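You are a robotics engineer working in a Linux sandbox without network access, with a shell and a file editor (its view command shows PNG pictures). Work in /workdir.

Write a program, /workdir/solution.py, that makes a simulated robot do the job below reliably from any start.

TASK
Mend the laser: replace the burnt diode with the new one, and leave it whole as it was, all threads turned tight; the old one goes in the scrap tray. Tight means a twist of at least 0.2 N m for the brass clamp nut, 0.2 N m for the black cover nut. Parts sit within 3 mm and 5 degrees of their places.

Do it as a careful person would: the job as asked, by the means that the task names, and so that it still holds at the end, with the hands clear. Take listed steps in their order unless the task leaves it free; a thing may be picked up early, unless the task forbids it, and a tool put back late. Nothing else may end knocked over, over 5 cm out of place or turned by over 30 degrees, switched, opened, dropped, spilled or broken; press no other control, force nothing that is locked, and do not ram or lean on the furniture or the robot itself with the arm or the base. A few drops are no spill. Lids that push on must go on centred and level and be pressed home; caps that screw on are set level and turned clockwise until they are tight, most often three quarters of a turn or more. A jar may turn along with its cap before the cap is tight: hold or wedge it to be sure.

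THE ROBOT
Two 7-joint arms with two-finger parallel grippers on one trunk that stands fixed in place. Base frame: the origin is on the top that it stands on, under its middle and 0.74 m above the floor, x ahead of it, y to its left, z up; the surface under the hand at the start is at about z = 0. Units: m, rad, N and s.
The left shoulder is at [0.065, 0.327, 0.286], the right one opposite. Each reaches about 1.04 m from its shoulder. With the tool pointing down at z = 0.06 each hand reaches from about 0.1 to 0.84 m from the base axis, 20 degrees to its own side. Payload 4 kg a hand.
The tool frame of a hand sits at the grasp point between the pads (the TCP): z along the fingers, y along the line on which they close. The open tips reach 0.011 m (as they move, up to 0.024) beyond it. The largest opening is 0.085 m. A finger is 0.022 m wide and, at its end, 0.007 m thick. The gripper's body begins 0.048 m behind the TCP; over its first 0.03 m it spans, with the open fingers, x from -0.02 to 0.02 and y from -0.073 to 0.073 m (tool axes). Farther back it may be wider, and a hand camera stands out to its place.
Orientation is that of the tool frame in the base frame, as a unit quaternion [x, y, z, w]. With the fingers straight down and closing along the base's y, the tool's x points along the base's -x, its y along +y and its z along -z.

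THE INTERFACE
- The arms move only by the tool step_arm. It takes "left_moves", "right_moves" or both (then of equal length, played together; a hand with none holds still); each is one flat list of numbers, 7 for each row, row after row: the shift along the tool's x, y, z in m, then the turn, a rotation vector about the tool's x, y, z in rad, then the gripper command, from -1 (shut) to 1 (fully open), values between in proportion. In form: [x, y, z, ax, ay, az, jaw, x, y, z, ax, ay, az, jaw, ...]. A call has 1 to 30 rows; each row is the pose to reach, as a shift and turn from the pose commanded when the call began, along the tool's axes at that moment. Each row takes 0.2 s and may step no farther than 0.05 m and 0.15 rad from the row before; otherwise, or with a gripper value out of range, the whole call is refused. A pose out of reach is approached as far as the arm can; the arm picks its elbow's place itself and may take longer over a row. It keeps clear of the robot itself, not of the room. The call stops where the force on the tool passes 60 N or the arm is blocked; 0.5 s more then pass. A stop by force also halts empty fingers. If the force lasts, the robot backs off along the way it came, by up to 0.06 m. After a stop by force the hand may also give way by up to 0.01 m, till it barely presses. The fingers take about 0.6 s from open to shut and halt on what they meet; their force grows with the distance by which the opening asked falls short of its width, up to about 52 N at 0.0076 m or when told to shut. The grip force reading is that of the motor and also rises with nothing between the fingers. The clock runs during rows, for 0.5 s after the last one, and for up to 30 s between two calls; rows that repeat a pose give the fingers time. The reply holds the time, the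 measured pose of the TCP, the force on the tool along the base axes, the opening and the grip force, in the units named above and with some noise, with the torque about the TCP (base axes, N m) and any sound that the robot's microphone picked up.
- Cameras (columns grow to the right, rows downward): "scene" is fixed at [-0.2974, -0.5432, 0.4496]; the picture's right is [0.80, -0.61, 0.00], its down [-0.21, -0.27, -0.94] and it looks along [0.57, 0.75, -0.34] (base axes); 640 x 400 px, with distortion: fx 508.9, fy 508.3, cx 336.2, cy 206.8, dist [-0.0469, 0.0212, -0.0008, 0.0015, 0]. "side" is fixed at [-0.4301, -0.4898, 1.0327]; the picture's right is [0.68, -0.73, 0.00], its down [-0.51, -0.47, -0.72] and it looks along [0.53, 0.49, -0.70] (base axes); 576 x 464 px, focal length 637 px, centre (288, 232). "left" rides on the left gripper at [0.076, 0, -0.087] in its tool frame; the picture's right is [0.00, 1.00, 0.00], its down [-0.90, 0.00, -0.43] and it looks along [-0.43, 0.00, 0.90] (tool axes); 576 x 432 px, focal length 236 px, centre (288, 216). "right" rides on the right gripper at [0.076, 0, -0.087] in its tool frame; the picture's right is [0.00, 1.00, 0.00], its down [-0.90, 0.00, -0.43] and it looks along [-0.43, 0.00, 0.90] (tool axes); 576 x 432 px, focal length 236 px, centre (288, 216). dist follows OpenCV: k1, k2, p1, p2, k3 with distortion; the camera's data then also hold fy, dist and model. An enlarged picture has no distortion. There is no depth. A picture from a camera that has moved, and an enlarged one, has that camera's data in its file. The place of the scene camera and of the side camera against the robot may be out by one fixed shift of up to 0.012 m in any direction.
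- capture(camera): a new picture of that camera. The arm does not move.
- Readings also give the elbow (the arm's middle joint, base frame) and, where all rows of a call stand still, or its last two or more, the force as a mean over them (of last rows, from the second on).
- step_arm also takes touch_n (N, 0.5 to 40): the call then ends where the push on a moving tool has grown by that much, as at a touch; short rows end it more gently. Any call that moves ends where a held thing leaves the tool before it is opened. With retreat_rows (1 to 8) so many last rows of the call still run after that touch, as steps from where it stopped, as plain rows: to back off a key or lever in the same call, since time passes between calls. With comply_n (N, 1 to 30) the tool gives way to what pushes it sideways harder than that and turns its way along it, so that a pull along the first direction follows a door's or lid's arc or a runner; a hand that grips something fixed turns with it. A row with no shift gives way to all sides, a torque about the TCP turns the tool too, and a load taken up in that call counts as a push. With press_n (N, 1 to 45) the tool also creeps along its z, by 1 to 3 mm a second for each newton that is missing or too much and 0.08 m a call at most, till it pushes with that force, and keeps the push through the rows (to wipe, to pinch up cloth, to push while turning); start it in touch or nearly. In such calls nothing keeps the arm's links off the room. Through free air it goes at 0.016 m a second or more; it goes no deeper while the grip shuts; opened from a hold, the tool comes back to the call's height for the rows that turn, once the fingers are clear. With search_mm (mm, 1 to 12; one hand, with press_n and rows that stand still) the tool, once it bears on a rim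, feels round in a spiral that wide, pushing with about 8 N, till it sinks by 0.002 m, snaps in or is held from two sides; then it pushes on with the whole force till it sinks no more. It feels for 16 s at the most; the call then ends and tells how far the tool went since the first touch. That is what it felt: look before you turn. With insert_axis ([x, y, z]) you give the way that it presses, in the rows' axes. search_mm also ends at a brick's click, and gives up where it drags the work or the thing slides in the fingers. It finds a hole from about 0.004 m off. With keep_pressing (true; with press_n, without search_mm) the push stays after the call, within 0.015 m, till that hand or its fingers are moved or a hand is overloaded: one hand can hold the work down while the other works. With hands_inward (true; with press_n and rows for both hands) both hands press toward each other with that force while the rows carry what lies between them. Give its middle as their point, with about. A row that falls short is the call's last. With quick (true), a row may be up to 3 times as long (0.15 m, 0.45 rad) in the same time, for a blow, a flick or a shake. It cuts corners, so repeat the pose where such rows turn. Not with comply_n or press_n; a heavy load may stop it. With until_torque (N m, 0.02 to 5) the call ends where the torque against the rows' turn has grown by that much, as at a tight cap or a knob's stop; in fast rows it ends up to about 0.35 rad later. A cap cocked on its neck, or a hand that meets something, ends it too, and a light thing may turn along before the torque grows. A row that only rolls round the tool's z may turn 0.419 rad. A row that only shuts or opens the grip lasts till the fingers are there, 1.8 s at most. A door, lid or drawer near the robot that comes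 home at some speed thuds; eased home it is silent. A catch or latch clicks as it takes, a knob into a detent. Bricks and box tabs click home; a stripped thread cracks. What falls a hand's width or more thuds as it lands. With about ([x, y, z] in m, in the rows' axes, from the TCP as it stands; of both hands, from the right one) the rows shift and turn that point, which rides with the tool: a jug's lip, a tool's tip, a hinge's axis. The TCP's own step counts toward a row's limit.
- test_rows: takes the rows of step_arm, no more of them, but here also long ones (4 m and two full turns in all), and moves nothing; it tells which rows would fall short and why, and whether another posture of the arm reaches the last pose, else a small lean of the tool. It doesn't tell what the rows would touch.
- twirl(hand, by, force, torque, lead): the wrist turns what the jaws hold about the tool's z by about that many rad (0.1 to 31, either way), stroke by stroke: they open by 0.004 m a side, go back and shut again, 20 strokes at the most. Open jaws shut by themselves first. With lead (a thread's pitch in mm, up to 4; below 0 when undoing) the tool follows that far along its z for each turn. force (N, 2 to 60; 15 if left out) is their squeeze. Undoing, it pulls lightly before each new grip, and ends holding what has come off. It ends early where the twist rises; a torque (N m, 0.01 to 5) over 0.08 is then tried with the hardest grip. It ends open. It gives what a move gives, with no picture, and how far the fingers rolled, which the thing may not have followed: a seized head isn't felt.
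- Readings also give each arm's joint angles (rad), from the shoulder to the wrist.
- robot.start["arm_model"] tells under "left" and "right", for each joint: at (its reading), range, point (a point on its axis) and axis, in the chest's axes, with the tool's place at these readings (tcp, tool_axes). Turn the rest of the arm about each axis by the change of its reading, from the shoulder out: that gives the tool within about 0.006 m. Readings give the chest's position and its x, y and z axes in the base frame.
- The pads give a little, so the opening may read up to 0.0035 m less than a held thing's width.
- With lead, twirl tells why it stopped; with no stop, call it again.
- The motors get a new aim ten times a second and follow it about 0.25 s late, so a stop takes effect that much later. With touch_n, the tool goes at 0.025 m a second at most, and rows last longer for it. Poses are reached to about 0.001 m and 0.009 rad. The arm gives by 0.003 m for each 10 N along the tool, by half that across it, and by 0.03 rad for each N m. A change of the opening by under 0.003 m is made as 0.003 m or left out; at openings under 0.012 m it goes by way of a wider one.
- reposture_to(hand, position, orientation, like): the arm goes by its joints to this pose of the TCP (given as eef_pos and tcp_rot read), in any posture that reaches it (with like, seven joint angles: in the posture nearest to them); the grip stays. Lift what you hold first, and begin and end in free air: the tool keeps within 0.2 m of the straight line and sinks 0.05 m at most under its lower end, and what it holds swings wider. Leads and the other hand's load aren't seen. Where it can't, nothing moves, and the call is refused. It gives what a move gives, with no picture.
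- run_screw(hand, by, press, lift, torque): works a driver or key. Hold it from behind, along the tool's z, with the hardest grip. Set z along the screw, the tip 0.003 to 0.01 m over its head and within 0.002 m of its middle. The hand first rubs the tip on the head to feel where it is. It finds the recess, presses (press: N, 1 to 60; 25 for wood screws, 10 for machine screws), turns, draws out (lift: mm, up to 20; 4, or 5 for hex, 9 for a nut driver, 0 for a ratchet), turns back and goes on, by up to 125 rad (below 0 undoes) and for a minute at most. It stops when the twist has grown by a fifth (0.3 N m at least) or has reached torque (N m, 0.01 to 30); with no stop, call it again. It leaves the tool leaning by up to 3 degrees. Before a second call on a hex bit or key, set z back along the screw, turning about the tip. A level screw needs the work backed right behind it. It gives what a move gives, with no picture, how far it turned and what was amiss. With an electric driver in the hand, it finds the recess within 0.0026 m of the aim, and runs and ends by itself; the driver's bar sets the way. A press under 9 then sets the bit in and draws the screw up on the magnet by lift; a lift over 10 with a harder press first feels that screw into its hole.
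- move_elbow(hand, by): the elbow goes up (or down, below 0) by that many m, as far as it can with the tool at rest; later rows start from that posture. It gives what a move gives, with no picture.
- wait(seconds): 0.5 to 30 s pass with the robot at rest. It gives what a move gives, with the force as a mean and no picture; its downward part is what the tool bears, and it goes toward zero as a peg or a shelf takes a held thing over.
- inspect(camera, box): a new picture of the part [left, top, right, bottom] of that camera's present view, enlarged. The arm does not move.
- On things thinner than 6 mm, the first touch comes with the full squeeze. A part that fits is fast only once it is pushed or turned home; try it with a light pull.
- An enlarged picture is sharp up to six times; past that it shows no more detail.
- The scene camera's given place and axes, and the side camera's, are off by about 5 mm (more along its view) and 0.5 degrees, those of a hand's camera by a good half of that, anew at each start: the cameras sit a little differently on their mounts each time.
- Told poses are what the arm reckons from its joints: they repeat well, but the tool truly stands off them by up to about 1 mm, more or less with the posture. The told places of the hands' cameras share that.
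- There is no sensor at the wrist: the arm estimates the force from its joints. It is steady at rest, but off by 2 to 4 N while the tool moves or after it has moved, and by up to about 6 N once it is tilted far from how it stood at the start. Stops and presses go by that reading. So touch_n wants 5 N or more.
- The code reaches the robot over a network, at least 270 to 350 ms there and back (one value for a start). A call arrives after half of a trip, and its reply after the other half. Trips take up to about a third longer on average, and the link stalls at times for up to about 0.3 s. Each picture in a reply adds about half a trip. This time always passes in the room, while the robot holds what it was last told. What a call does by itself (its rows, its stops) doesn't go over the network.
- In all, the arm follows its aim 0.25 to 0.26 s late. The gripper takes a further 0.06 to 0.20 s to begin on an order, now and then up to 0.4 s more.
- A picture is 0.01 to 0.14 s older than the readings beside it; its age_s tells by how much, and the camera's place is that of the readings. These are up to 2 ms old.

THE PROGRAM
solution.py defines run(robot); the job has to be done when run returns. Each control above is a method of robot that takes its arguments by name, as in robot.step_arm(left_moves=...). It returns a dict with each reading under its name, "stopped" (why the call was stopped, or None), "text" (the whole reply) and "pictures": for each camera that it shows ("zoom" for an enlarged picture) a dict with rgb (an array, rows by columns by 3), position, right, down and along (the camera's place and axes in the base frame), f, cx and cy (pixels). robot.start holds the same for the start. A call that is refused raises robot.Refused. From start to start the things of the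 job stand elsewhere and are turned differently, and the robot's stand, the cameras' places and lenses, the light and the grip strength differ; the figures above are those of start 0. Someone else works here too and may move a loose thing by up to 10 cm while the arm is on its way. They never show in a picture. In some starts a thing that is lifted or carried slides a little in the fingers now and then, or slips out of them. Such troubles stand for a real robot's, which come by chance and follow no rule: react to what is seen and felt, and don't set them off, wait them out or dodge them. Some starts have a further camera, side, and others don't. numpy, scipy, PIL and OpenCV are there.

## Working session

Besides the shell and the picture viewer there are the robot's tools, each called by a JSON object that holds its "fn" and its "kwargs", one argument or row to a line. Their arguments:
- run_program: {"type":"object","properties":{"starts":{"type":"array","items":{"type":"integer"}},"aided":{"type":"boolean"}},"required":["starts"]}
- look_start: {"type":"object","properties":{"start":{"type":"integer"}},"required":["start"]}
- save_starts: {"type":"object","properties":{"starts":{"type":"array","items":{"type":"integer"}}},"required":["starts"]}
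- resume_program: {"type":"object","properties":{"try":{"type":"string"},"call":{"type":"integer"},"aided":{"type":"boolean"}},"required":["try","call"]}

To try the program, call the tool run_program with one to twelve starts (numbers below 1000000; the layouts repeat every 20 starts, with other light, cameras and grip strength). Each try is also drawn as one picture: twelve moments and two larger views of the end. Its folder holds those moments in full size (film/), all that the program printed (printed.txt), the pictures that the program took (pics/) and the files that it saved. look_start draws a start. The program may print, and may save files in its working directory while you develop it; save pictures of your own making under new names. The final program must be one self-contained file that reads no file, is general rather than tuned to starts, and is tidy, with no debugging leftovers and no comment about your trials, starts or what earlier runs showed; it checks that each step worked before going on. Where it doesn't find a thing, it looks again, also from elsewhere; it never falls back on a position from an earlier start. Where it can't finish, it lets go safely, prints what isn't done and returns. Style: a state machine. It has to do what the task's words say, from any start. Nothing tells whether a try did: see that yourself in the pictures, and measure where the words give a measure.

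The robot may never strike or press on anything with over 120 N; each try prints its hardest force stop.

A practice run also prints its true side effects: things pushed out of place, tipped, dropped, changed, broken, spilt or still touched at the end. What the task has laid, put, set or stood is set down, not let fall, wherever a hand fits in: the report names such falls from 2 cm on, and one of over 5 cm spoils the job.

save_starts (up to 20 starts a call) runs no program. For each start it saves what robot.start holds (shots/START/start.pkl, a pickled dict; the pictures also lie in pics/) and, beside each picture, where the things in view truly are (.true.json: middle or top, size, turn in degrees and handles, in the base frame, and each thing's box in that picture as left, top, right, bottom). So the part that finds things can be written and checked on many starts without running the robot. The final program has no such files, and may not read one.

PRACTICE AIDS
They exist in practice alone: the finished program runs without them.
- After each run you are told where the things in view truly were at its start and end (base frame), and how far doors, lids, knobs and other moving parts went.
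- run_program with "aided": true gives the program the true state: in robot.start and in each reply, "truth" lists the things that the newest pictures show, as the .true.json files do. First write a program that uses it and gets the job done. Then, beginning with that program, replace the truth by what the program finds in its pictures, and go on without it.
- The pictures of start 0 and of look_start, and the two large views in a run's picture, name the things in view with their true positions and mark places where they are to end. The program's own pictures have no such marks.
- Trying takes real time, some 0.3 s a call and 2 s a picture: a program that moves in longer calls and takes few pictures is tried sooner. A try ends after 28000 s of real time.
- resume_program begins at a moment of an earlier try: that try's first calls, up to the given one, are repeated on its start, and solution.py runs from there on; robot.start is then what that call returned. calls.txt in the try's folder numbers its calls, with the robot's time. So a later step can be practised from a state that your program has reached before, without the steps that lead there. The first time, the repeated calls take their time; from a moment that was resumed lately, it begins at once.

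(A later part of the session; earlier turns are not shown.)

```bash
cd /workdir; cat src/f_job.py | sed -n 340,680p
```

```text
            left.reposture(spot, [-heading, 0.2, 0.0, 1.4, 0.0, 1.54, 1.0])
        self.arm.must_go(at_height(self.arm.aim, 0.36))
        return State.CALIBRATE

    def calibrate(self):
        """Find the laser, and with it the error in the mounting of the hand camera."""
        cover = self.parts["cover"]
        for spot in LOOKOUTS:
            if self.arm.go(*self.route(spot)) and self.spot_standing(cover, self.arm.look()):
                break
        else:
            raise Trouble("the laser is nowhere to be seen")
        start = level(*cover.place[:2, 3], BASE, wrap(yaw_of(cover.place), np.pi))
        views = []
        for x, y, z, yaw in ((0.035, 0.07, 0.23, -10), (0.03, -0.08, 0.21, -10),
                             (0, -0.03, 0.2, -90), (-0.01, 0, 0.21, -170)):
            spot = downward(start[0, 3] + x, start[1, 3] + y, z, yaw * DEG)
            if self.arm.go(spot) and self.arm.go(spot):
                views.append(self.look_at(cover, start, 0.0))
        if len(views) < 3:
            raise Trouble("the laser cannot be seen from all sides")
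        fits = [align(cover.edges, views, shifted(start, x, y), (0.01, 0.01, 0, 0, 0, 0.1),
                      (0.008, 0.005, 0.003, 0.0018, 0.001, 0.0006), [0.004] * 3 + [0.008] * 3)
                for x in np.linspace(-0.008, 0.008, 5) for y in (-0.005, 0, 0.005)]
        frame, share, mount = max(fits, key=lambda fit: fit[1])
        if share < 0.72:
            raise Trouble("the pictures of the laser do not agree")
        self.arm.mount = self.arm.mount @ mount
        self.laser = at_height(frame, 0.0)
        for part in self.parts.values():
            if part.seat and part is not self.parts["diode"]:
                part.place = part.home = self.laser @ pose(part.seat)
        return State.SURVEY

    def survey(self):
        """Map the bare bench top, and find the tray and the new diode."""
        wanted = [self.parts["tray"], self.parts["diode"]]
        for spot in LOOKOUTS[:2]:
            self.travel(spot)
            view = self.arm.look()
            self.bench.taken |= self.bench.add(view)
            wanted = [part for part in wanted if not self.spot_standing(part, view)]
        self.bench.raise_backdrop(self.laser[0, 3] + 0.1)
        for part in wanted:
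            self.hunt(part)
        return State.NEXT

    def next(self):
        if not self.todo:
            return State.DONE
        self.goal, key = self.todo[0]
        self.part, self.sure, self.tries = self.parts[key], True, 0
        self.failed, self.blocked = [], []
        self.parts["diode"].home = self.parts["burnt"].home
        return State.FIND

    def find(self):
        part = self.part
        self.views = []
        self.unwind()
        if self.sure:
            yaws = [yaw_of(place @ grip) for place, grip in part.usual_grips()]
            spot = self.vantage(part, part.place, yaws + [EASY_YAW, -170 * DEG, -10 * DEG])
            if spot is not None:
                self.travel(spot)
                self.sure = self.see(part, part.place, 0.02, 0.6)
        if not self.views:
            self.hunt(part)
        return State.GRASP

    def is_at_home(self):
        part = self.part
        off = inverse(part.home) @ part.place
        in_line = part.period == 0 or abs(yaw_of(off)) < 0.15
        return in_line and tilt_of(off) < 0.15 and np.linalg.norm(off[:2, 3]) < 0.005

    def choose_grip(self):
        part = self.part
        if self.is_at_home():
            grips = [Grip(place @ grip, inverse(grip), part.width, part.opening) for place, grip in part.usual_grips()]
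        else:
            relief = self.relief(part)
            just_parked = self.sure and self.tries
            if not part.is_tall and not just_parked:
                relief.add_clutter(part, self.views[-1])
            grips = grips_on(part, relief, self.goal is Goal.ON, self.failed)
        for grip in itertools.islice(grips, 60):
            if self.can_reach(grip.tool):
                return grip
        raise Trouble(f"the {part.name} is out of reach")

    def grasp(self):
        part, arm = self.part, self.arm
        before = part.place = self.standing()
        grip = self.choose_grip()
        self.failed.append(grip.tool)
        arm.set_opening(grip.opening)
        self.travel(shifted(grip.tool, z=0.03))
        arm.must_go(shifted(grip.tool, z=0.03), stride=0.02, **({} if self.sure else {"touch_n": 12}))
        if not self.see(part, before, 0.008, 0.25) and (
                len(self.views) < 2 or shows_colour(part, self.look_at(part, before, 0.008), before, teal)):
            raise Trouble(f"the {part.name} is no longer there")
        part.place = self.standing()
        if gap(before, part.place)[0] > 0.008:
            raise Trouble(f"the {part.name} has moved")
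        at_home = self.is_at_home()
        if at_home and self.goal is not Goal.ON and not self.tries:
            part.home = level(*part.place[:2, 3], part.seat[2], yaw_of(part.place))
        elif at_home and isinstance(part, Nut):
            part.place[:2, 3] = part.home[:2, 3]
        turn = turn_of(part.place @ inverse(before))[2]
        target = level(*carry(part.place, part.middle), turn) @ pose(-carry(before, part.middle)) @ grip.tool
        arm.settle(shifted(target, z=0.02), within=0.0007)
        if not arm.go(target, stride=0.003, touch_n=10) and arm.tool[2, 3] > target[2, 3] + 0.004:
            raise Trouble(f"the fingers met something beside the {part.name}")
        arm.settle(at_height(target, arm.aim[2, 3]) if arm.stopped else target, within=0.0006)
        error = inverse(arm.tool) @ target
        self.close(grip, pose(error[:3, 3] * (1, 0, 1), turn_of(error) * (0, 1, 0)) @ grip.held)
        return State.LOOSEN if at_home and isinstance(part, Nut) else State.LIFT

    def loosen(self):
        arm = self.arm
        start = (arm.aim @ self.held)[:3, 3]
        first, last = arm.roll_range(arm.aim)
        stroke, turned = first, 0.0
        while turned < 1.8 * THREAD:
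            turned -= arm.roll(stroke, -stroke * LEAD)
            self.check_grip()
            if self.comes_off():
                return State.LIFT
            grip = self.regrip_nut(start + (0, 0, min(turned, THREAD) * LEAD), last - first)
            self.close(grip, grip.held)
            stroke = first - last
        raise Trouble(f"the {self.part.name} does not come off")

    def lift(self):
        part, arm = self.part, self.arm
        rise = part.lift + 0.008 if self.sure else 0.04
        if not arm.go(shifted(arm.aim, z=rise), stride=0.004, touch_n=25):
            self.check_grip()
            raise Trouble(f"the {part.name} is stuck")
        self.check_grip()
        self.failed = []
        if self.goal is Goal.ON and part.can_mount(self.held):
            return State.FIT
        return State.SCRAP if self.goal is Goal.SCRAP and self.put()[1] else State.PARK

    def reserved(self):
        """Stand-ins for the parts that are harder to place than the held one, where they will need room."""
        kept = []
        for goal, key in itertools.takewhile(lambda step: self.parts[step[1]] is not self.part, NEED_ROOM):
            later = copy.copy(self.parts[key])
            if (goal, key) in self.todo:
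                tools = [later.grip] + [HALF_TURN @ later.grip] * (goal is Goal.ON)
                later.place, later.spare = self.bench.spot(later, later.hull, tools, self.others(self.part) + kept), 0.0
                kept += [later] * (later.place is not None)
        for later in kept:
            later.is_tall = False
        return kept

    def places(self):
        """Frames on the bench for the held part, the best first, each with the tool's pose in it."""
        part, others, kept = self.part, self.others(self.part), self.reserved()
        for span in np.array([56, 41, 28]) * DEG:
            tool, right = self.put(0.0, span)
            lying = tool @ self.held
            hull = carry(lying, part.hull)
            if right or part.is_tall:
                roomy = hull, [tool, lying @ part.grip if right else HALF_TURN @ shifted(tool, y=-tool[1, 3])]
            else:
                roomy = np.vstack([hull, drum(0.05, 0.02)]), [tool]
            for needs, around in ((roomy, others + kept), (roomy, others), ((hull, [tool]), others)):
                tried = []
                while len(tried) < 8 and (frame := self.bench.spot(part, *needs, around, tried)) is not None:
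                    tried.append(frame)
                    yield frame, tool

    def park(self):
        """Set the part down on the bench, as nearly right way up as this grip allows."""
        relief = self.relief(self.part)
        hand = hand_points(self.grip.width, self.grip.opening)
        for frame, tool in self.places():
            if relief.clash(carry(shifted(frame @ tool, z=0.002), hand)) < 1 and self.can_reach(frame @ tool):
                self.travel(frame @ tool)
                if not self.set_down(frame, tool):
                    self.bench.taken |= mask_of(frame[None, :3, 3], 0.01)
                    raise Trouble(f"the {self.part.name} cannot be set down here")
                if self.sure and self.goal is Goal.OFF:
                    return State.CHECK
                self.tries += 1
                return State.FIND
        raise Trouble(f"there is no room for the {self.part.name}")

    def tray_place(self, tool):
        """A frame in the tray in which the arm can take this pose."""
        tray, relief = self.parts["tray"].place, self.relief(self.part)
        away = tray[:2, 3] - SHOULDER
        x, y = tray[:2, 3] + 0.008 * away / np.linalg.norm(away)
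        heading = np.arctan2(away[1], away[0])
        hand = carry(shifted(tool, z=0.002), hand_points(self.grip.width, self.grip.opening))
        pitches, turns = np.array([0, 15, -20]) * DEG, np.array([0, -25, 25, -50, 50, -75, 75, -110, 110, 180]) * DEG
        frames = [level(x, y, Tray.floor + 0.025 * np.sin(abs(pitch)), heading + turn) @ pose(turn=(0, pitch, 0))
                  for pitch in pitches for turn in turns]
        for frame in sorted(frames, key=lambda frame: int(relief.clash(carry(frame, hand)))):
            if self.can_reach(frame @ tool):
                return frame
        raise Trouble("the scrap tray is out of reach")

    def scrap(self):
        tray = self.parts["tray"]
        for _ in range(4):
            before, (tool, _) = tray.place, self.put()
            frame = self.tray_place(tool)
            self.travel(frame @ tool)
            if not self.see(tray, before, 0.02, 0.4):
                self.hunt(tray)
            elif gap(before, tray.place)[0] < 0.008:
                if self.set_down(frame, tool):
                    return State.CHECK
                self.blocked.append(frame @ tool)
        raise Trouble("the burnt diode cannot be laid in the tray")

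    def mount_pose(self, home):
        """The tool's pose that brings the held part to a pose, as it now lies in the hand."""
        if not self.measure_held() or not self.part.can_mount(self.held):
            raise Trouble(f"the {self.part.name} needs another grip")
        return home @ inverse(self.held)

    def fit(self):
        part, arm = self.part, self.arm
        home, hover = part.home, part.lift + 0.004
        if isinstance(part, Nut):
            home, hover = level(*home[:2, 3], home[2, 3] + THREAD * LEAD, EASY_YAW), 0.009
        self.travel(home @ inverse(self.held))
        target = self.mount_pose(home)
        arm.must_go(at_height(target, arm.aim[2, 3]))
        if not arm.go(shifted(target, z=hover), stride=0.005, touch_n=10):
            raise Trouble(f"something is in the way of the {part.name}")
        offsets = [(0, 0), (0.0014, 0), (-0.0014, 0), (0, 0.0014), (0, -0.0014), (0, 0)]
        while offsets:
            target = shifted(self.mount_pose(home), *offsets.pop(0))
            arm.settle(shifted(target, z=hover), self.held[:3, 3])
            height = arm.sink(target, 0.004)
            self.check_grip()
            if height < part.proud:
                if isinstance(part, Nut):
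                    return State.TIGHTEN
                self.leave()
                return State.CHECK
            pushed = (arm.tool - target)[:2, 3]
            offsets.sort(key=lambda offset: -pushed @ offset)
            arm.must_go(shifted(target, z=hover), stride=0.005)
        raise Trouble(f"the {part.name} does not go home")

    def tighten(self):
        arm = self.arm
        start = (arm.aim @ self.held)[:3, 3]
        first, last = arm.roll_range(arm.aim)
        rolled, turned, engaged = 0.0, 0.0, False
        while turned < 1.8 * THREAD:
            if not engaged:
                arm.play([shifted(arm.aim, z=-0.002)])
            stroke = last - rolled
            angle = arm.roll(stroke, -stroke * LEAD, 0.4 if turned + stroke < THREAD - 4 else 0.2, until_torque=0.35)
            self.check_grip()
            rolled, turned = rolled + angle, turned + angle
            seated = arm.stopped or turned > THREAD + 4
            engaged = engaged or not self.comes_off()
            if not engaged and turned > 15:
                raise Trouble(f"the {self.part.name} does not take its thread")
            grip = self.regrip_nut(start - (0, 0, min(turned, THREAD) * LEAD * engaged), first - rolled)
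            wrist = arm.wrist
            if seated and self.turn_tight(grip) > TIGHT:
                if turned < 0.7 * THREAD:
                    raise Trouble(f"the {self.part.name} binds on its thread")
                arm.must_go(shifted(arm.aim, z=0.035), stride=0.01)
                return State.CHECK
            rolled, turned = first + wrist - arm.wrist, turned + wrist - arm.wrist
            self.close(grip, grip.held)
        raise Trouble(f"the {self.part.name} does not come tight")

    def sits_right(self):
        off = inverse(self.part.home) @ self.part.place
        return self.goal is not Goal.ON or (np.linalg.norm(off[:3, 3]) < 0.003 and tilt_of(off) < 5 * DEG)

    def check(self):
        """See that the part is where this step should have left it; in doubt, from two more sides."""
        part = self.part
        if not (self.see(part, part.place, 0.012, 0.3) and self.sits_right()):
            if not self.examine(part, part.place):
                raise Trouble(f"the {part.name} is not where it was put")
            if not self.sits_right():
                raise Trouble(f"the {part.name} does not sit right")
        self.todo.pop(0)
        return State.NEXT

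    # ---- the machine

    def recover(self, state):
        """Where to go on after a trouble. What is still in the fingers is never let fall."""
        arm, part = self.arm, self.part
        self.sure = False
        arm.play([arm.aim] * 2)
        if self.held is not None and arm.opening > min(0.004, 0.3 * self.grip.width):
            self.grip = self.grip._replace(width=arm.opening)
            if state in (State.FIT, State.SCRAP, State.PARK) and self.tries < TRIES:
                return State.PARK
            height = carry(arm.tool @ self.held, part.hull)[:, 2].min()
            arm.go(shifted(arm.aim, z=-height - 0.003), stride=0.004, touch_n=10)
            self.release()
        elif self.held is not None:
            part.place, self.held = arm.tool @ self.held, None
        height = max(arm.aim[2, 3], CLEARANCE + 0.03)
        if not arm.go(at_height(arm.aim, height), stride=0.01) and state in (State.LOOSEN, State.TIGHTEN):
            arm.go(downward(*arm.aim[:3, 3], EASY_YAW), downward(*arm.aim[:2, 3], height, EASY_YAW))
        return State.FIND if part else state

    def run(self):
        state = State.CLEAR
        while state is not State.DONE and self.tries < TRIES:
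            try:
                state = getattr(self, state.name.lower())()
            except (Trouble, self.robot.Refused) as trouble:
                print(f"{state.name.lower()}: {trouble}")
                self.tries += 1
                state = self.recover(state)
        self.arm.go(at_height(self.arm.aim, 0.3))
        for goal, key in self.todo:
            print(f"not done: {goal.value} the {self.parts[key].name}")
        if not self.todo:
            print("the laser is mended")


def run(robot):
    Job(robot).run()
```

```bash
cd /workdir; cat src/c_view.py; sed -n 1,160p src/b_shapes.py
```

```text
# ------------------------------------------------------------------ vision

FOCAL, PICTURE = 236.3, np.array([576, 432])
REACHES = np.array([0.003, 0.0018, 0.001, 0.0006])      # how far from the model an edge is sought, pass by pass


def camera_of(picture):
    """The camera's pose as the robot tells it."""
    camera = np.eye(4)
    camera[:3] = np.column_stack([picture[key] for key in ("right", "down", "along", "position")])
    return camera


class View:
    """A picture of the hand camera, with the poses of the camera and the tool."""

    def __init__(self, picture, gains, camera, tool, opening):
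        self.rgb = np.asarray(picture["rgb"], np.float32) * gains
        self.focal = picture["f"]
        self.centre = np.array([picture["cx"], picture["cy"]]) - 0.5
        self.camera, self.eye, self.tool = camera, camera[:3, 3], tool
        self.blurred = {}
        self.clear = np.zeros(self.rgb.shape[:2], np.uint8)
        self.clear[3:-3, 3:-3] = 1
        for block in finger_blocks(opening):
            self.hide(carry(tool, block))

    def hide(self, points):
        """Leave out the part of the picture that these points span."""
        pixels = np.clip(self.project(points), -20000, 20000)
        cv2.fillConvexPoly(self.clear, cv2.convexHull(np.round(pixels).astype(np.int32)), 0)

    def project(self, points, camera=None):
        camera = self.camera if camera is None else camera
        local = (points - camera[:3, 3]) @ camera[:3, :3]
        return self.focal * local[..., :2] / np.maximum(local[..., 2:], 0.004) + self.centre

    def scale(self, point):
        """Pixels per metre at that point."""
        return self.focal / max((point - self.eye) @ self.camera[:3, 2], 0.02)

    def sample(self, pixels, blur=0.0):
        blur = round(blur * 2) / 2
        if blur not in self.blurred:
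            self.blurred[blur] = cv2.GaussianBlur(self.rgb, (0, 0), blur) if blur else self.rgb
        return cv2.remap(self.blurred[blur], pixels.astype(np.float32), None, cv2.INTER_LINEAR,
                         borderMode=cv2.BORDER_REPLICATE)

    def sees(self, pixels):
        return cv2.remap(self.clear, pixels.astype(np.float32), None, cv2.INTER_NEAREST) > 0

    def plan(self, points, cell):
        """The colours at a grid of points that are `cell` apart, and which are in sight."""
        pixels = self.project(points)
        middle = points[points.shape[0] // 2, points.shape[1] // 2]
        return self.sample(pixels, min(0.4 * cell * self.scale(middle), 6)), self.sees(pixels)

    def match(self, edges, reach):
        """Find the picture's edge next to each model point, within `reach` of it.

        Gives the points that are in sight, the edges' normals, the pixels found,
        their weights and the reach in pixels."""
        pixels = self.project(edges[:, :3])
        along = self.project(edges[:, :3] + 1e-4 * edges[:, 3:]) - pixels
        along /= np.linalg.norm(along, axis=1, keepdims=True) + 1e-12
        normal = along[:, ::-1] * (1, -1)
        span = max(reach * self.scale(edges[:, :3].mean(axis=0)), 1.5)
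        step = max(span / 8, 0.5)
        offsets = np.arange(-round(span / step) - 2, round(span / step) + 3) * step
        rays = pixels[:, None] + normal[:, None] * offsets[:, None]
        seen = self.sees(rays[:, [2, len(offsets) // 2, -3]]).all(axis=1)
        blur = max(step, 0.9)
        profile = sum(self.sample(rays + s * blur * along[:, None], blur) for s in (-1.5, 0, 1.5)) / 3
        gain = 8 / np.sqrt(profile.mean(axis=1, keepdims=True) + 8) * blur / step
        slope = np.linalg.norm((profile[:, 2:] - profile[:, :-2]) * gain, axis=2)
        left, peak, right = slope[:, :-2], slope[:, 1:-1], slope[:, 2:]
        merit = (peak >= left) * (peak > right) * peak / (peak + 25) * np.exp(-(offsets[2:-2] / span) ** 2)
        rows, best = np.arange(len(edges)), merit.argmax(axis=1)
        left, peak, right = left[rows, best], peak[rows, best], right[rows, best]
        fine = np.clip((right - left) / np.maximum(4 * peak - 2 * left - 2 * right, 1e-6), -0.5, 0.5)
        found = pixels + normal * (offsets[2:-2][best] + fine * step)[:, None]
        weight = np.clip((peak - 3) / 8, 0, 1) * (merit[rows, best] > 0)
        return edges[seen, :3], normal[seen], found[seen], weight[seen], span


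def align(shape, views, start, slack, reaches=REACHES, mount_slack=None):
    """Fit a shape's edges to the views.

    `shape(eye)` gives the edges seen from a point in the part's frame, and `slack`
    how far each of the six coordinates of `start` may be off, in that frame. With
    `mount_slack`, an error of the camera's mounting is fitted along with them.
    Gives the pose, the share of its edges that were met, and the mounting error."""
    slack = np.array(list(slack) + list(mount_slack or [0] * 6), float)
    free = np.flatnonzero(slack)
    state = np.zeros(12)

    def poses(values):
        return start @ pose(values[:3], values[3:6]), pose(values[6:9], values[9:])

    def misses(values):
        part, error = poses(values)
        return np.concatenate([
            ((view.project(carry(part, points), view.camera @ error) - found) * normal).sum(axis=1) / span
            for view, (points, normal, found, _, span) in zip(views, matches)])

    for reach in np.repeat(reaches, 2):
        part, error = poses(state)
        matches, total = [], 0
        for view in views:
            seen_as = view.camera @ inverse(view.camera @ error) @ part
            edges = shape(carry(inverse(seen_as), view.eye))
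            points, *rest = view.match(moved(seen_as, edges), reach)
            matches.append((carry(inverse(seen_as), points), *rest))
            total += len(edges)
        weight = np.concatenate([match[3] for match in matches])
        if len(weight) < 0.25 * total:
            return start, 0.0, np.eye(4)
        miss = misses(state)
        change = np.column_stack([(misses(state + 1e-5 * np.eye(12)[i]) - miss) / 1e-5 * slack[i] for i in free])
        offset, step = state[free] / slack[free], np.zeros(len(free))
        for spread in (1.0, 0.5, 0.3, 0.3):
            trust = 4 * weight / (1 + ((miss + change @ step) / spread) ** 2) ** 2
            step = -np.linalg.solve(change.T @ (change * trust[:, None]) + np.eye(len(free)),
                                    change.T @ (trust * miss) + offset)
        state[free] += step * slack[free]
    part, error = poses(state)
    return part, float(np.mean(weight * (np.abs(misses(state)) < 0.6))), error


def search(part, view, around, radius, turns, cell, count=1, allowed=None):
    """The likeliest poses of a part, with their scores, by the directions of its edges and
    the colour of its face. Each is one of the `turns`, set level with a point and within
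    `radius` of it, on a cell that is allowed."""
    eye = view.eye - around
    models = [moved(turn, part.edges(carry(inverse(turn), eye))) for turn in turns]
    height = np.median(np.vstack(models)[:, 2])
    middle = round((np.linalg.norm(part.half) + 0.005) / cell)
    points = grid(*around[:2], around[2] + height, radius + (middle + 1) * cell, cell)
    rgb, seen = view.plan(points, cell)
    dx, dy = (cv2.Sobel(np.sqrt(rgb + 8), cv2.CV_32F, *order) for order in ((1, 0), (0, 1)))
    field = np.dstack([(dx * dx - dy * dy).sum(axis=2), 2 * (dx * dy).sum(axis=2)])
    field *= (seen / (np.linalg.norm(field, axis=2) + 12))[..., None]
    layers = np.dstack([cv2.GaussianBlur(field, (0, 0), 0.8), part.colour(rgb) * seen, teal(rgb) * seen])
    size = (fft.next_fast_len(len(points), True),) * 2
    spectra = fft.rfft2(layers.transpose(2, 0, 1).astype(np.float32), size)
    points = points[middle:-middle, middle:-middle]

    def flat(model):
        """Where points show on the plan, in cells from the middle of the stencil."""
        return (eye + (model - eye) * ((height - eye[2]) / (model[:, 2:] - eye[2])))[:, :2] / cell

    def cells(model):
        return np.clip(np.round(flat(model)).astype(np.int32) + middle, 0, 2 * middle)

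    def spot(model):
        """Weighs what lies within an outline against a band around it."""
        inner = cv2.fillConvexPoly(np.zeros((2 * middle + 1,) * 2, np.uint8), cv2.convexHull(cells(model)), 1)
        band = cv2.dilate(inner, np.ones((2 * round(0.004 / cell) + 1,) * 2, np.uint8)) - inner
        return inner / inner.sum() - band / max(band.sum(), 1)

    scores = []
    for turn, edges in zip(turns, models):
        x, y = (flat(edges[:, :3] + 1e-4 * edges[:, 3:]) - flat(edges[:, :3])).T
        angle = 2 * np.arctan2(y, x)
        stencil = np.zeros((4, 2 * middle + 1, 2 * middle + 1), np.float32)
        for layer, wave in enumerate((np.cos, np.sin)):
            np.add.at(stencil[layer], tuple(cells(edges[:, :3]).T[::-1]), -wave(angle) / len(edges))
        stencil[2] = 0.45 * spot(carry(turn, part.face))
        stencil[3] = -0.4 * spot(edges[:, :3])
        score = fft.irfft2((spectra * fft.rfft2(stencil, size).conj()).sum(axis=0), size)
        scores.append(score[:len(points), :len(points)])
    best, which = np.max(scores, axis=0), np.argmax(scores, axis=0)
    if allowed is not None:
        best[~value_at(allowed, points)] = -1
    poses = []
    for _ in range(count):
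        row, column = np.unravel_index(best.argmax(), best.shape)
        frame = shifted(turns[which[row, column]], *points[row, column, :2], around[2])
        poses.append((float(best[row, column]), frame))
        cv2.circle(best, (int(column), int(row)), round(0.02 / cell), -1, -1)
    return poses


def headings(part, cell, span=np.pi):
    """The yaws to try for a part, in a search with that size of cell."""
    step = min(2.5 * cell / part.radius, 0.4 if part.period == 0 else 0.2)
    span = min(span, part.period / 2 or np.pi)
    return np.linspace(-span, span, 2 * int(np.ceil(span / step)) + 1)


def colours_at(part, view, frame, *options):
    """The colours of a part's patch, as far as it is in sight."""
    pixels = view.project(carry(frame, part.patch(carry(inverse(frame), view.eye), *options)))[None]
    return view.sample(pixels, 1.0)[view.sees(pixels)][None]


def shows_colour(part, view, frame, colour):
    """Whether a picture has that colour where a part would be at that pose."""
    colours = colours_at(part, view, frame)
    return colours.size > 0 and colour(colours).mean() > 0.35


def is_burnt(diode, view, frame):
    """Whether the diode at that pose is brown all over. The new one mirrors what is around it."""
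    body = colours_at(diode, view, frame, np.linspace(-0.016, 0.014, 8))[0] + 1
    return bool(np.percentile(body[:, 2] / body[:, 0], 75) < 0.89) if body.size else None


def slack_of(part, shift, rise, tilt, yaw):
    return (shift, shift, rise, *np.multiply((tilt, tilt, yaw), part.freedom))


def recognise(part, view, guess, radius, span):
    """The pose of a part that lies much like a guess, within `radius` and `span` of it, or None."""
    cell = max(part.radius / 36, radius / 60, 0.0005)
    turns = part.turned(guess, headings(part, cell, span))
    starts = search(part, view, carry(guess, part.middle), radius, turns, cell, 2)
    fits = []
    for slack in (slack_of(part, 0.004, 0.002, 0.01, 0.1), slack_of(part, 0.004, 0.01, 0.15, 0.1)):
        for _, start in starts:
            frame, share, _ = align(part.edges, [view], start, slack)
            if share > 0.62 and shows_colour(part, view, frame, part.colour):
                fits.append((share, frame))
                if share > 0.76:
                    return frame
    return max(fits, key=lambda fit: fit[0])[1] if fits else None


def locate(part, views, around, floor=-1.0):
    """The pose of a part that may lie any way, with its middle near a point
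    and none of it under a height, or None."""
    cell, radius = max(part.radius / 36, 0.0006), max(part.radius / 2, 0.014)
    slack = slack_of(part, 0.006, 0.006, 0.25, 0.25)
    reaches, least = (1.6 * REACHES, 0.68) if part.is_tall else (REACHES, 0.55)
    found, most = None, 0.0
    for attitude, view in itertools.product(part.attitudes, views):
        turns = part.turned(pose(turn=attitude), headings(part, cell))
        (_, start), = search(part, view, around, radius, turns, cell)
        frame, share, _ = align(part.edges, [view], start, slack, reaches)
        if share > 0.45 and len(views) > 1:
            frame, share, _ = align(part.edges, views, frame, slack, [*1.4 * reaches[:2], *reaches[1:]])
        evidence = (share - 0.4) * np.sqrt(sum(len(part.edges(carry(inverse(frame), other.eye))) for other in views))
        if (share > least and evidence > most and shows_colour(part, view, frame, part.colour)
                and carry(frame, part.hull)[:, 2].min() > floor - 0.003):
            found, most = frame, evidence
    return found


def pose_in_hand(part, view, held):
    """The pose of a held part in the tool frame, or None. Between the pads it can slide
    and pitch; the further a pose is from `held`, the better it has to fit the picture."""
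    pivot = level(*carry(view.tool, (0, 0, 0.019)), yaw_of(view.tool))
    within = inverse(pivot) @ view.tool @ held

    def shape(eye):
        return moved(within, part.edges(carry(inverse(within), eye)))

    firm = (0.0001 + 0.0005 * part.is_tall, 0.0005, 0.004, 0.006, 0.02, 0.02)
    loose = (0.001, 0.0005, 0.005, 0.01, 0.1, 0.04)
    slides = (0, -0.005, 0.005)
    trials = [(0.02 * (z != 0), pose((0, 0, z)), firm) for z in slides]
    trials += [(0.1, pose((x, 0, z), (0, pitch, 0)), loose)
               for x in (0, 0.004, -0.004) for pitch in (0, 0.12, -0.12, 0.27, -0.27) for z in slides]
    found, best = None, 0.4
    for doubt, change, slack in trials:
        frame, share, _ = align(shape, [view], pivot @ change, slack)
        if share - doubt > best:
            found, best = inverse(view.tool) @ frame @ within, share - doubt
        if best > 0.78:
            break
    return found


# ------------------------------------------------------------------- parts

BASE, DECK = 0.014, 0.03        # heights of the laser's two plates
LASER_BLOCKS = (
    [box(0.0715, 0.115, BASE), box(0.043, 0.049, DECK), box(0.012, 0.013, 0.032, -0.025, -0.031),
     box(0.004, 0.006, 0.037, -0.025, -0.031), carry(level(0.017, -0.033, 0, -0.5), box(0.014, 0.006, 0.055)),
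     drum(0.003, 0.069, -0.011, 0.016), drum(0.006, 0.05, -0.034, 0.016), drum(0.0025, 0.058, -0.034, 0.016)]
    + [drum(radius, top, 0, y) for y in (-0.068, 0.068) for radius, top in ((0.003, 0.122), (0.006, 0.022))]
    + [box(0.013, 0.003, 0.034, 0.018, y) for y in (0.001, 0.031)]
    + [box(0.002, 0.003, 0.043, x, y) for x in (0.007, 0.029) for y in (0.001, 0.031)]
    + [box(0.006, 0.0015, 0.042, 0.018, y) for y in (-0.0115, 0.0435)])
HALF_TURN = level(0, 0, 0, np.pi)


class Part:
    """A thing of the job. Its frame has the laser's axes when it is in place."""
    blocks = ()                 # its body
    face = None                 # points that span what has its colour
    outline = None              # its edges
    period = np.pi              # the turn after which it looks the same, 0 if round
    freedom = (1, 1, 1)         # which of its axes a turn can be seen about
    attitudes = ((0, 0, 0),)    # the ways it may lie, as rotation vectors, the likeliest first
    likely = 2                  # so many of them are tried in a wide picture
    upsets = {2: {0: 0, 180: 7.2}}      # for an axis, by its degrees from the vertical: the work to set it right
    grip = None                 # the tool's usual pose in its frame
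    width = opening = 0.0       # of the fingers: on it, and on the way to it
    lift = 0.0                  # how far it must rise to come clear of its seat
    proud = 0.0035              # stopped this far over its seat, it has not gone in

    def __init__(self, name, colour, seat=None, spare=0.0):
        self.name, self.colour = name, colour
        self.seat = seat        # its place in the laser's frame
        self.spare = spare      # room to be left around it on the bench
        self.home = None        # its pose on the laser
        self.place = None       # its pose as last seen
        self.hull = np.vstack(self.blocks)
        low, high = self.hull.min(axis=0), self.hull.max(axis=0)
        self.middle, self.half, self.foot = (low + high) / 2, (high - low) / 2, low[2]
        self.radius = max(self.half[:2])
        self.is_tall = self.half[2] > 0.025

    def edges(self, eye):
        """The edges that show from a point in its frame."""
        return self.outline

    def patch(self, eye):
        """Points that show its colour from a point in its frame."""
        return inside(self.face)

    def usual_grips(self):
        """Pairs of its pose and the tool's in its frame, to take it as it stands level."""
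        return [(self.place, self.grip), (self.place, self.grip @ HALF_TURN)]

    def pinches(self):
        """Other ways to hold it: its pose, a frame in it that lies between the pads
        with y from one to the other, and the width there."""
        return []

    def admits(self, tool, width):
        """Whether its own body leaves room for the hand at a pose in its frame."""
        return True

    def can_mount(self, held):
        """Whether it can be put in its seat as it is held."""
        return held[2, 2] < -0.97

    def disorder(self, up):
        """How far it is from lying right when let go with `up` as the vertical in its frame."""
        return sum(np.interp(np.arccos(np.clip(up[..., axis], -1, 1)) / DEG, list(work), list(work.values()))
                   for axis, work in self.upsets.items())

    def spins(self):
        """Its poses, as a round thing, that have their y axis about level."""
        first = np.arctan2(self.place[2, 1], self.place[2, 0])
        spins = [self.place @ level(0, 0, 0, first + step * 15 * DEG) for step in range(24)]
        return [spin for spin in spins if abs(spin[2, 1]) < 0.2]

    def turned(self, frame, yaws):
        """The poses with its middle at the origin that lie like `frame`, turned by these yaws."""
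        if self.period == 0 and abs(frame[2, 2]) > 0.97:
            yaws = (0,)
        return [level(0, 0, 0, yaw) @ shifted(frame, *-carry(frame, self.middle)) for yaw in yaws]


class Hood(Part):
    """A box without a floor, with a handle on its top."""
    wall = 0.002
    attitudes = [(0, 0, 0)] + [np.multiply(axis, tilt * DEG) for tilt in (90, 156, 25, 55)
                               for axis in ((1, 0, 0), (-1, 0, 0), (0, 1, 0), (0, -1, 0))]
    likely = 9
    upsets = {2: {0: 0, 40: 1.6, 55: 3.4, 90: 2.5, 108: 3, 116: 5.6, 180: 5}}

    def __init__(self, *args):
        super().__init__(*args)
        self.size = self.blocks[0].max(axis=0)
        self.outer, self.inner = (cage(box(*self.size - inset), 0.004) for inset in (0, self.wall))

    def edges(self, eye):
        def behind(edges, z):
            """Which of them have the box's cross-section at that height between them and the eye."""
            share = (z - edges[:, 2]) / (eye[2] - edges[:, 2])
            crossing = edges[:, :2] + share[:, None] * (eye[:2] - edges[:, :2])
            return (0 < share) & (share < 1) & (np.abs(crossing) < self.size[:2] - self.wall).all(axis=1)

        if eye[2] > self.size[2] + 0.4 * np.linalg.norm(eye[:2]):
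            return self.outline
        handle = self.handle_edges(eye)
        return np.vstack([facing(self.outer, eye), self.inner[behind(self.inner, 0.0)],
                          handle[~behind(handle, self.size[2])]])

    def pinches(self):
        """By its handle, or by a wall if that is underneath."""
        if self.place[2, 2] > -0.5:
            return self.handle_pinches()
        return [(self.place, level(0, 0, 0.01, yaw) @ level(0, half - self.wall / 2, 0, way), self.wall)
                for yaw, half in zip(np.arange(4) * 90 * DEG, self.half[[1, 0, 1, 0]]) for way in (0, np.pi)]

    def admits(self, tool, width):
        points = carry(tool, hand_points(width, width + 0.009))
        within = points[(np.abs(points) < self.size + 0.001).all(axis=1) & (points[:, 2] > 0)]
        return ((within[:, 2] < 0.025) & (np.abs(within[:, :2]).min(axis=1) < 0.035)).all()


class Cover(Hood):
    blocks = (box(0.058, 0.085, 0.089), box(0.007, 0.026, 0.111, foot=0.089))
    outline = np.vstack([rectangle(0.116, 0.17, 0.089, step=0.004)]
                        + [rectangle(0.0222, 0.0702, 0.0894, x=x, step=0.004) for x in (-0.036, 0.036)])
    face = outline[:, :3]
    grip, width, opening, lift = downward(0, 0, 0.116, -90 * DEG), 0.014, 0.03, 0.011
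    handle = cage(blocks[1], 0.002)

    def handle_edges(self, eye):
        return facing(self.handle, eye)

    def handle_pinches(self):
        return [(self.place, level(0, 0, 0.101, yaw * DEG), width)
                for yaw, width in ((90, self.width), (-90, self.width), (0, 0.052), (180, 0.052))]


class Shield(Hood):
    blocks = (box(0.048, 0.054, 0.0645), drum(0.01, 0.083, foot=0.065))
    outline = np.vstack([rectangle(0.0963, 0.1082, 0.065, step=0.003), circle(0.009, 0.083, count=16)])
    face = outline[:-16, :3]
    grip, width, opening, lift = downward(0, 0, 0.0905, -105 * DEG), 0.0196, 0.032, 0.009

    def handle_edges(self, eye):
        beyond = np.arctan2(eye[1], eye[0]) + np.pi * (eye[2] > 0.083)
        return np.vstack([circle(0.0097, 0.083, around=beyond, span=1.2)]
                         + [line((x, y, 0.067), (x, y, 0.082), 0.0008) for x, y in flanks(0.0098, eye)])

    def handle_pinches(self):
        return [(self.place, inverse(self.place) @ spin @ level(0, 0, 0.075), self.width) for spin in self.spins()]


class Tray(Part):
    floor = 0.004
    blocks = ([box(0.055, 0.045, floor)] + [box(0.003, 0.045, 0.025, x=x) for x in (-0.052, 0.052)]
              + [box(0.055, 0.003, 0.025, y=y) for y in (-0.042, 0.042)])
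```

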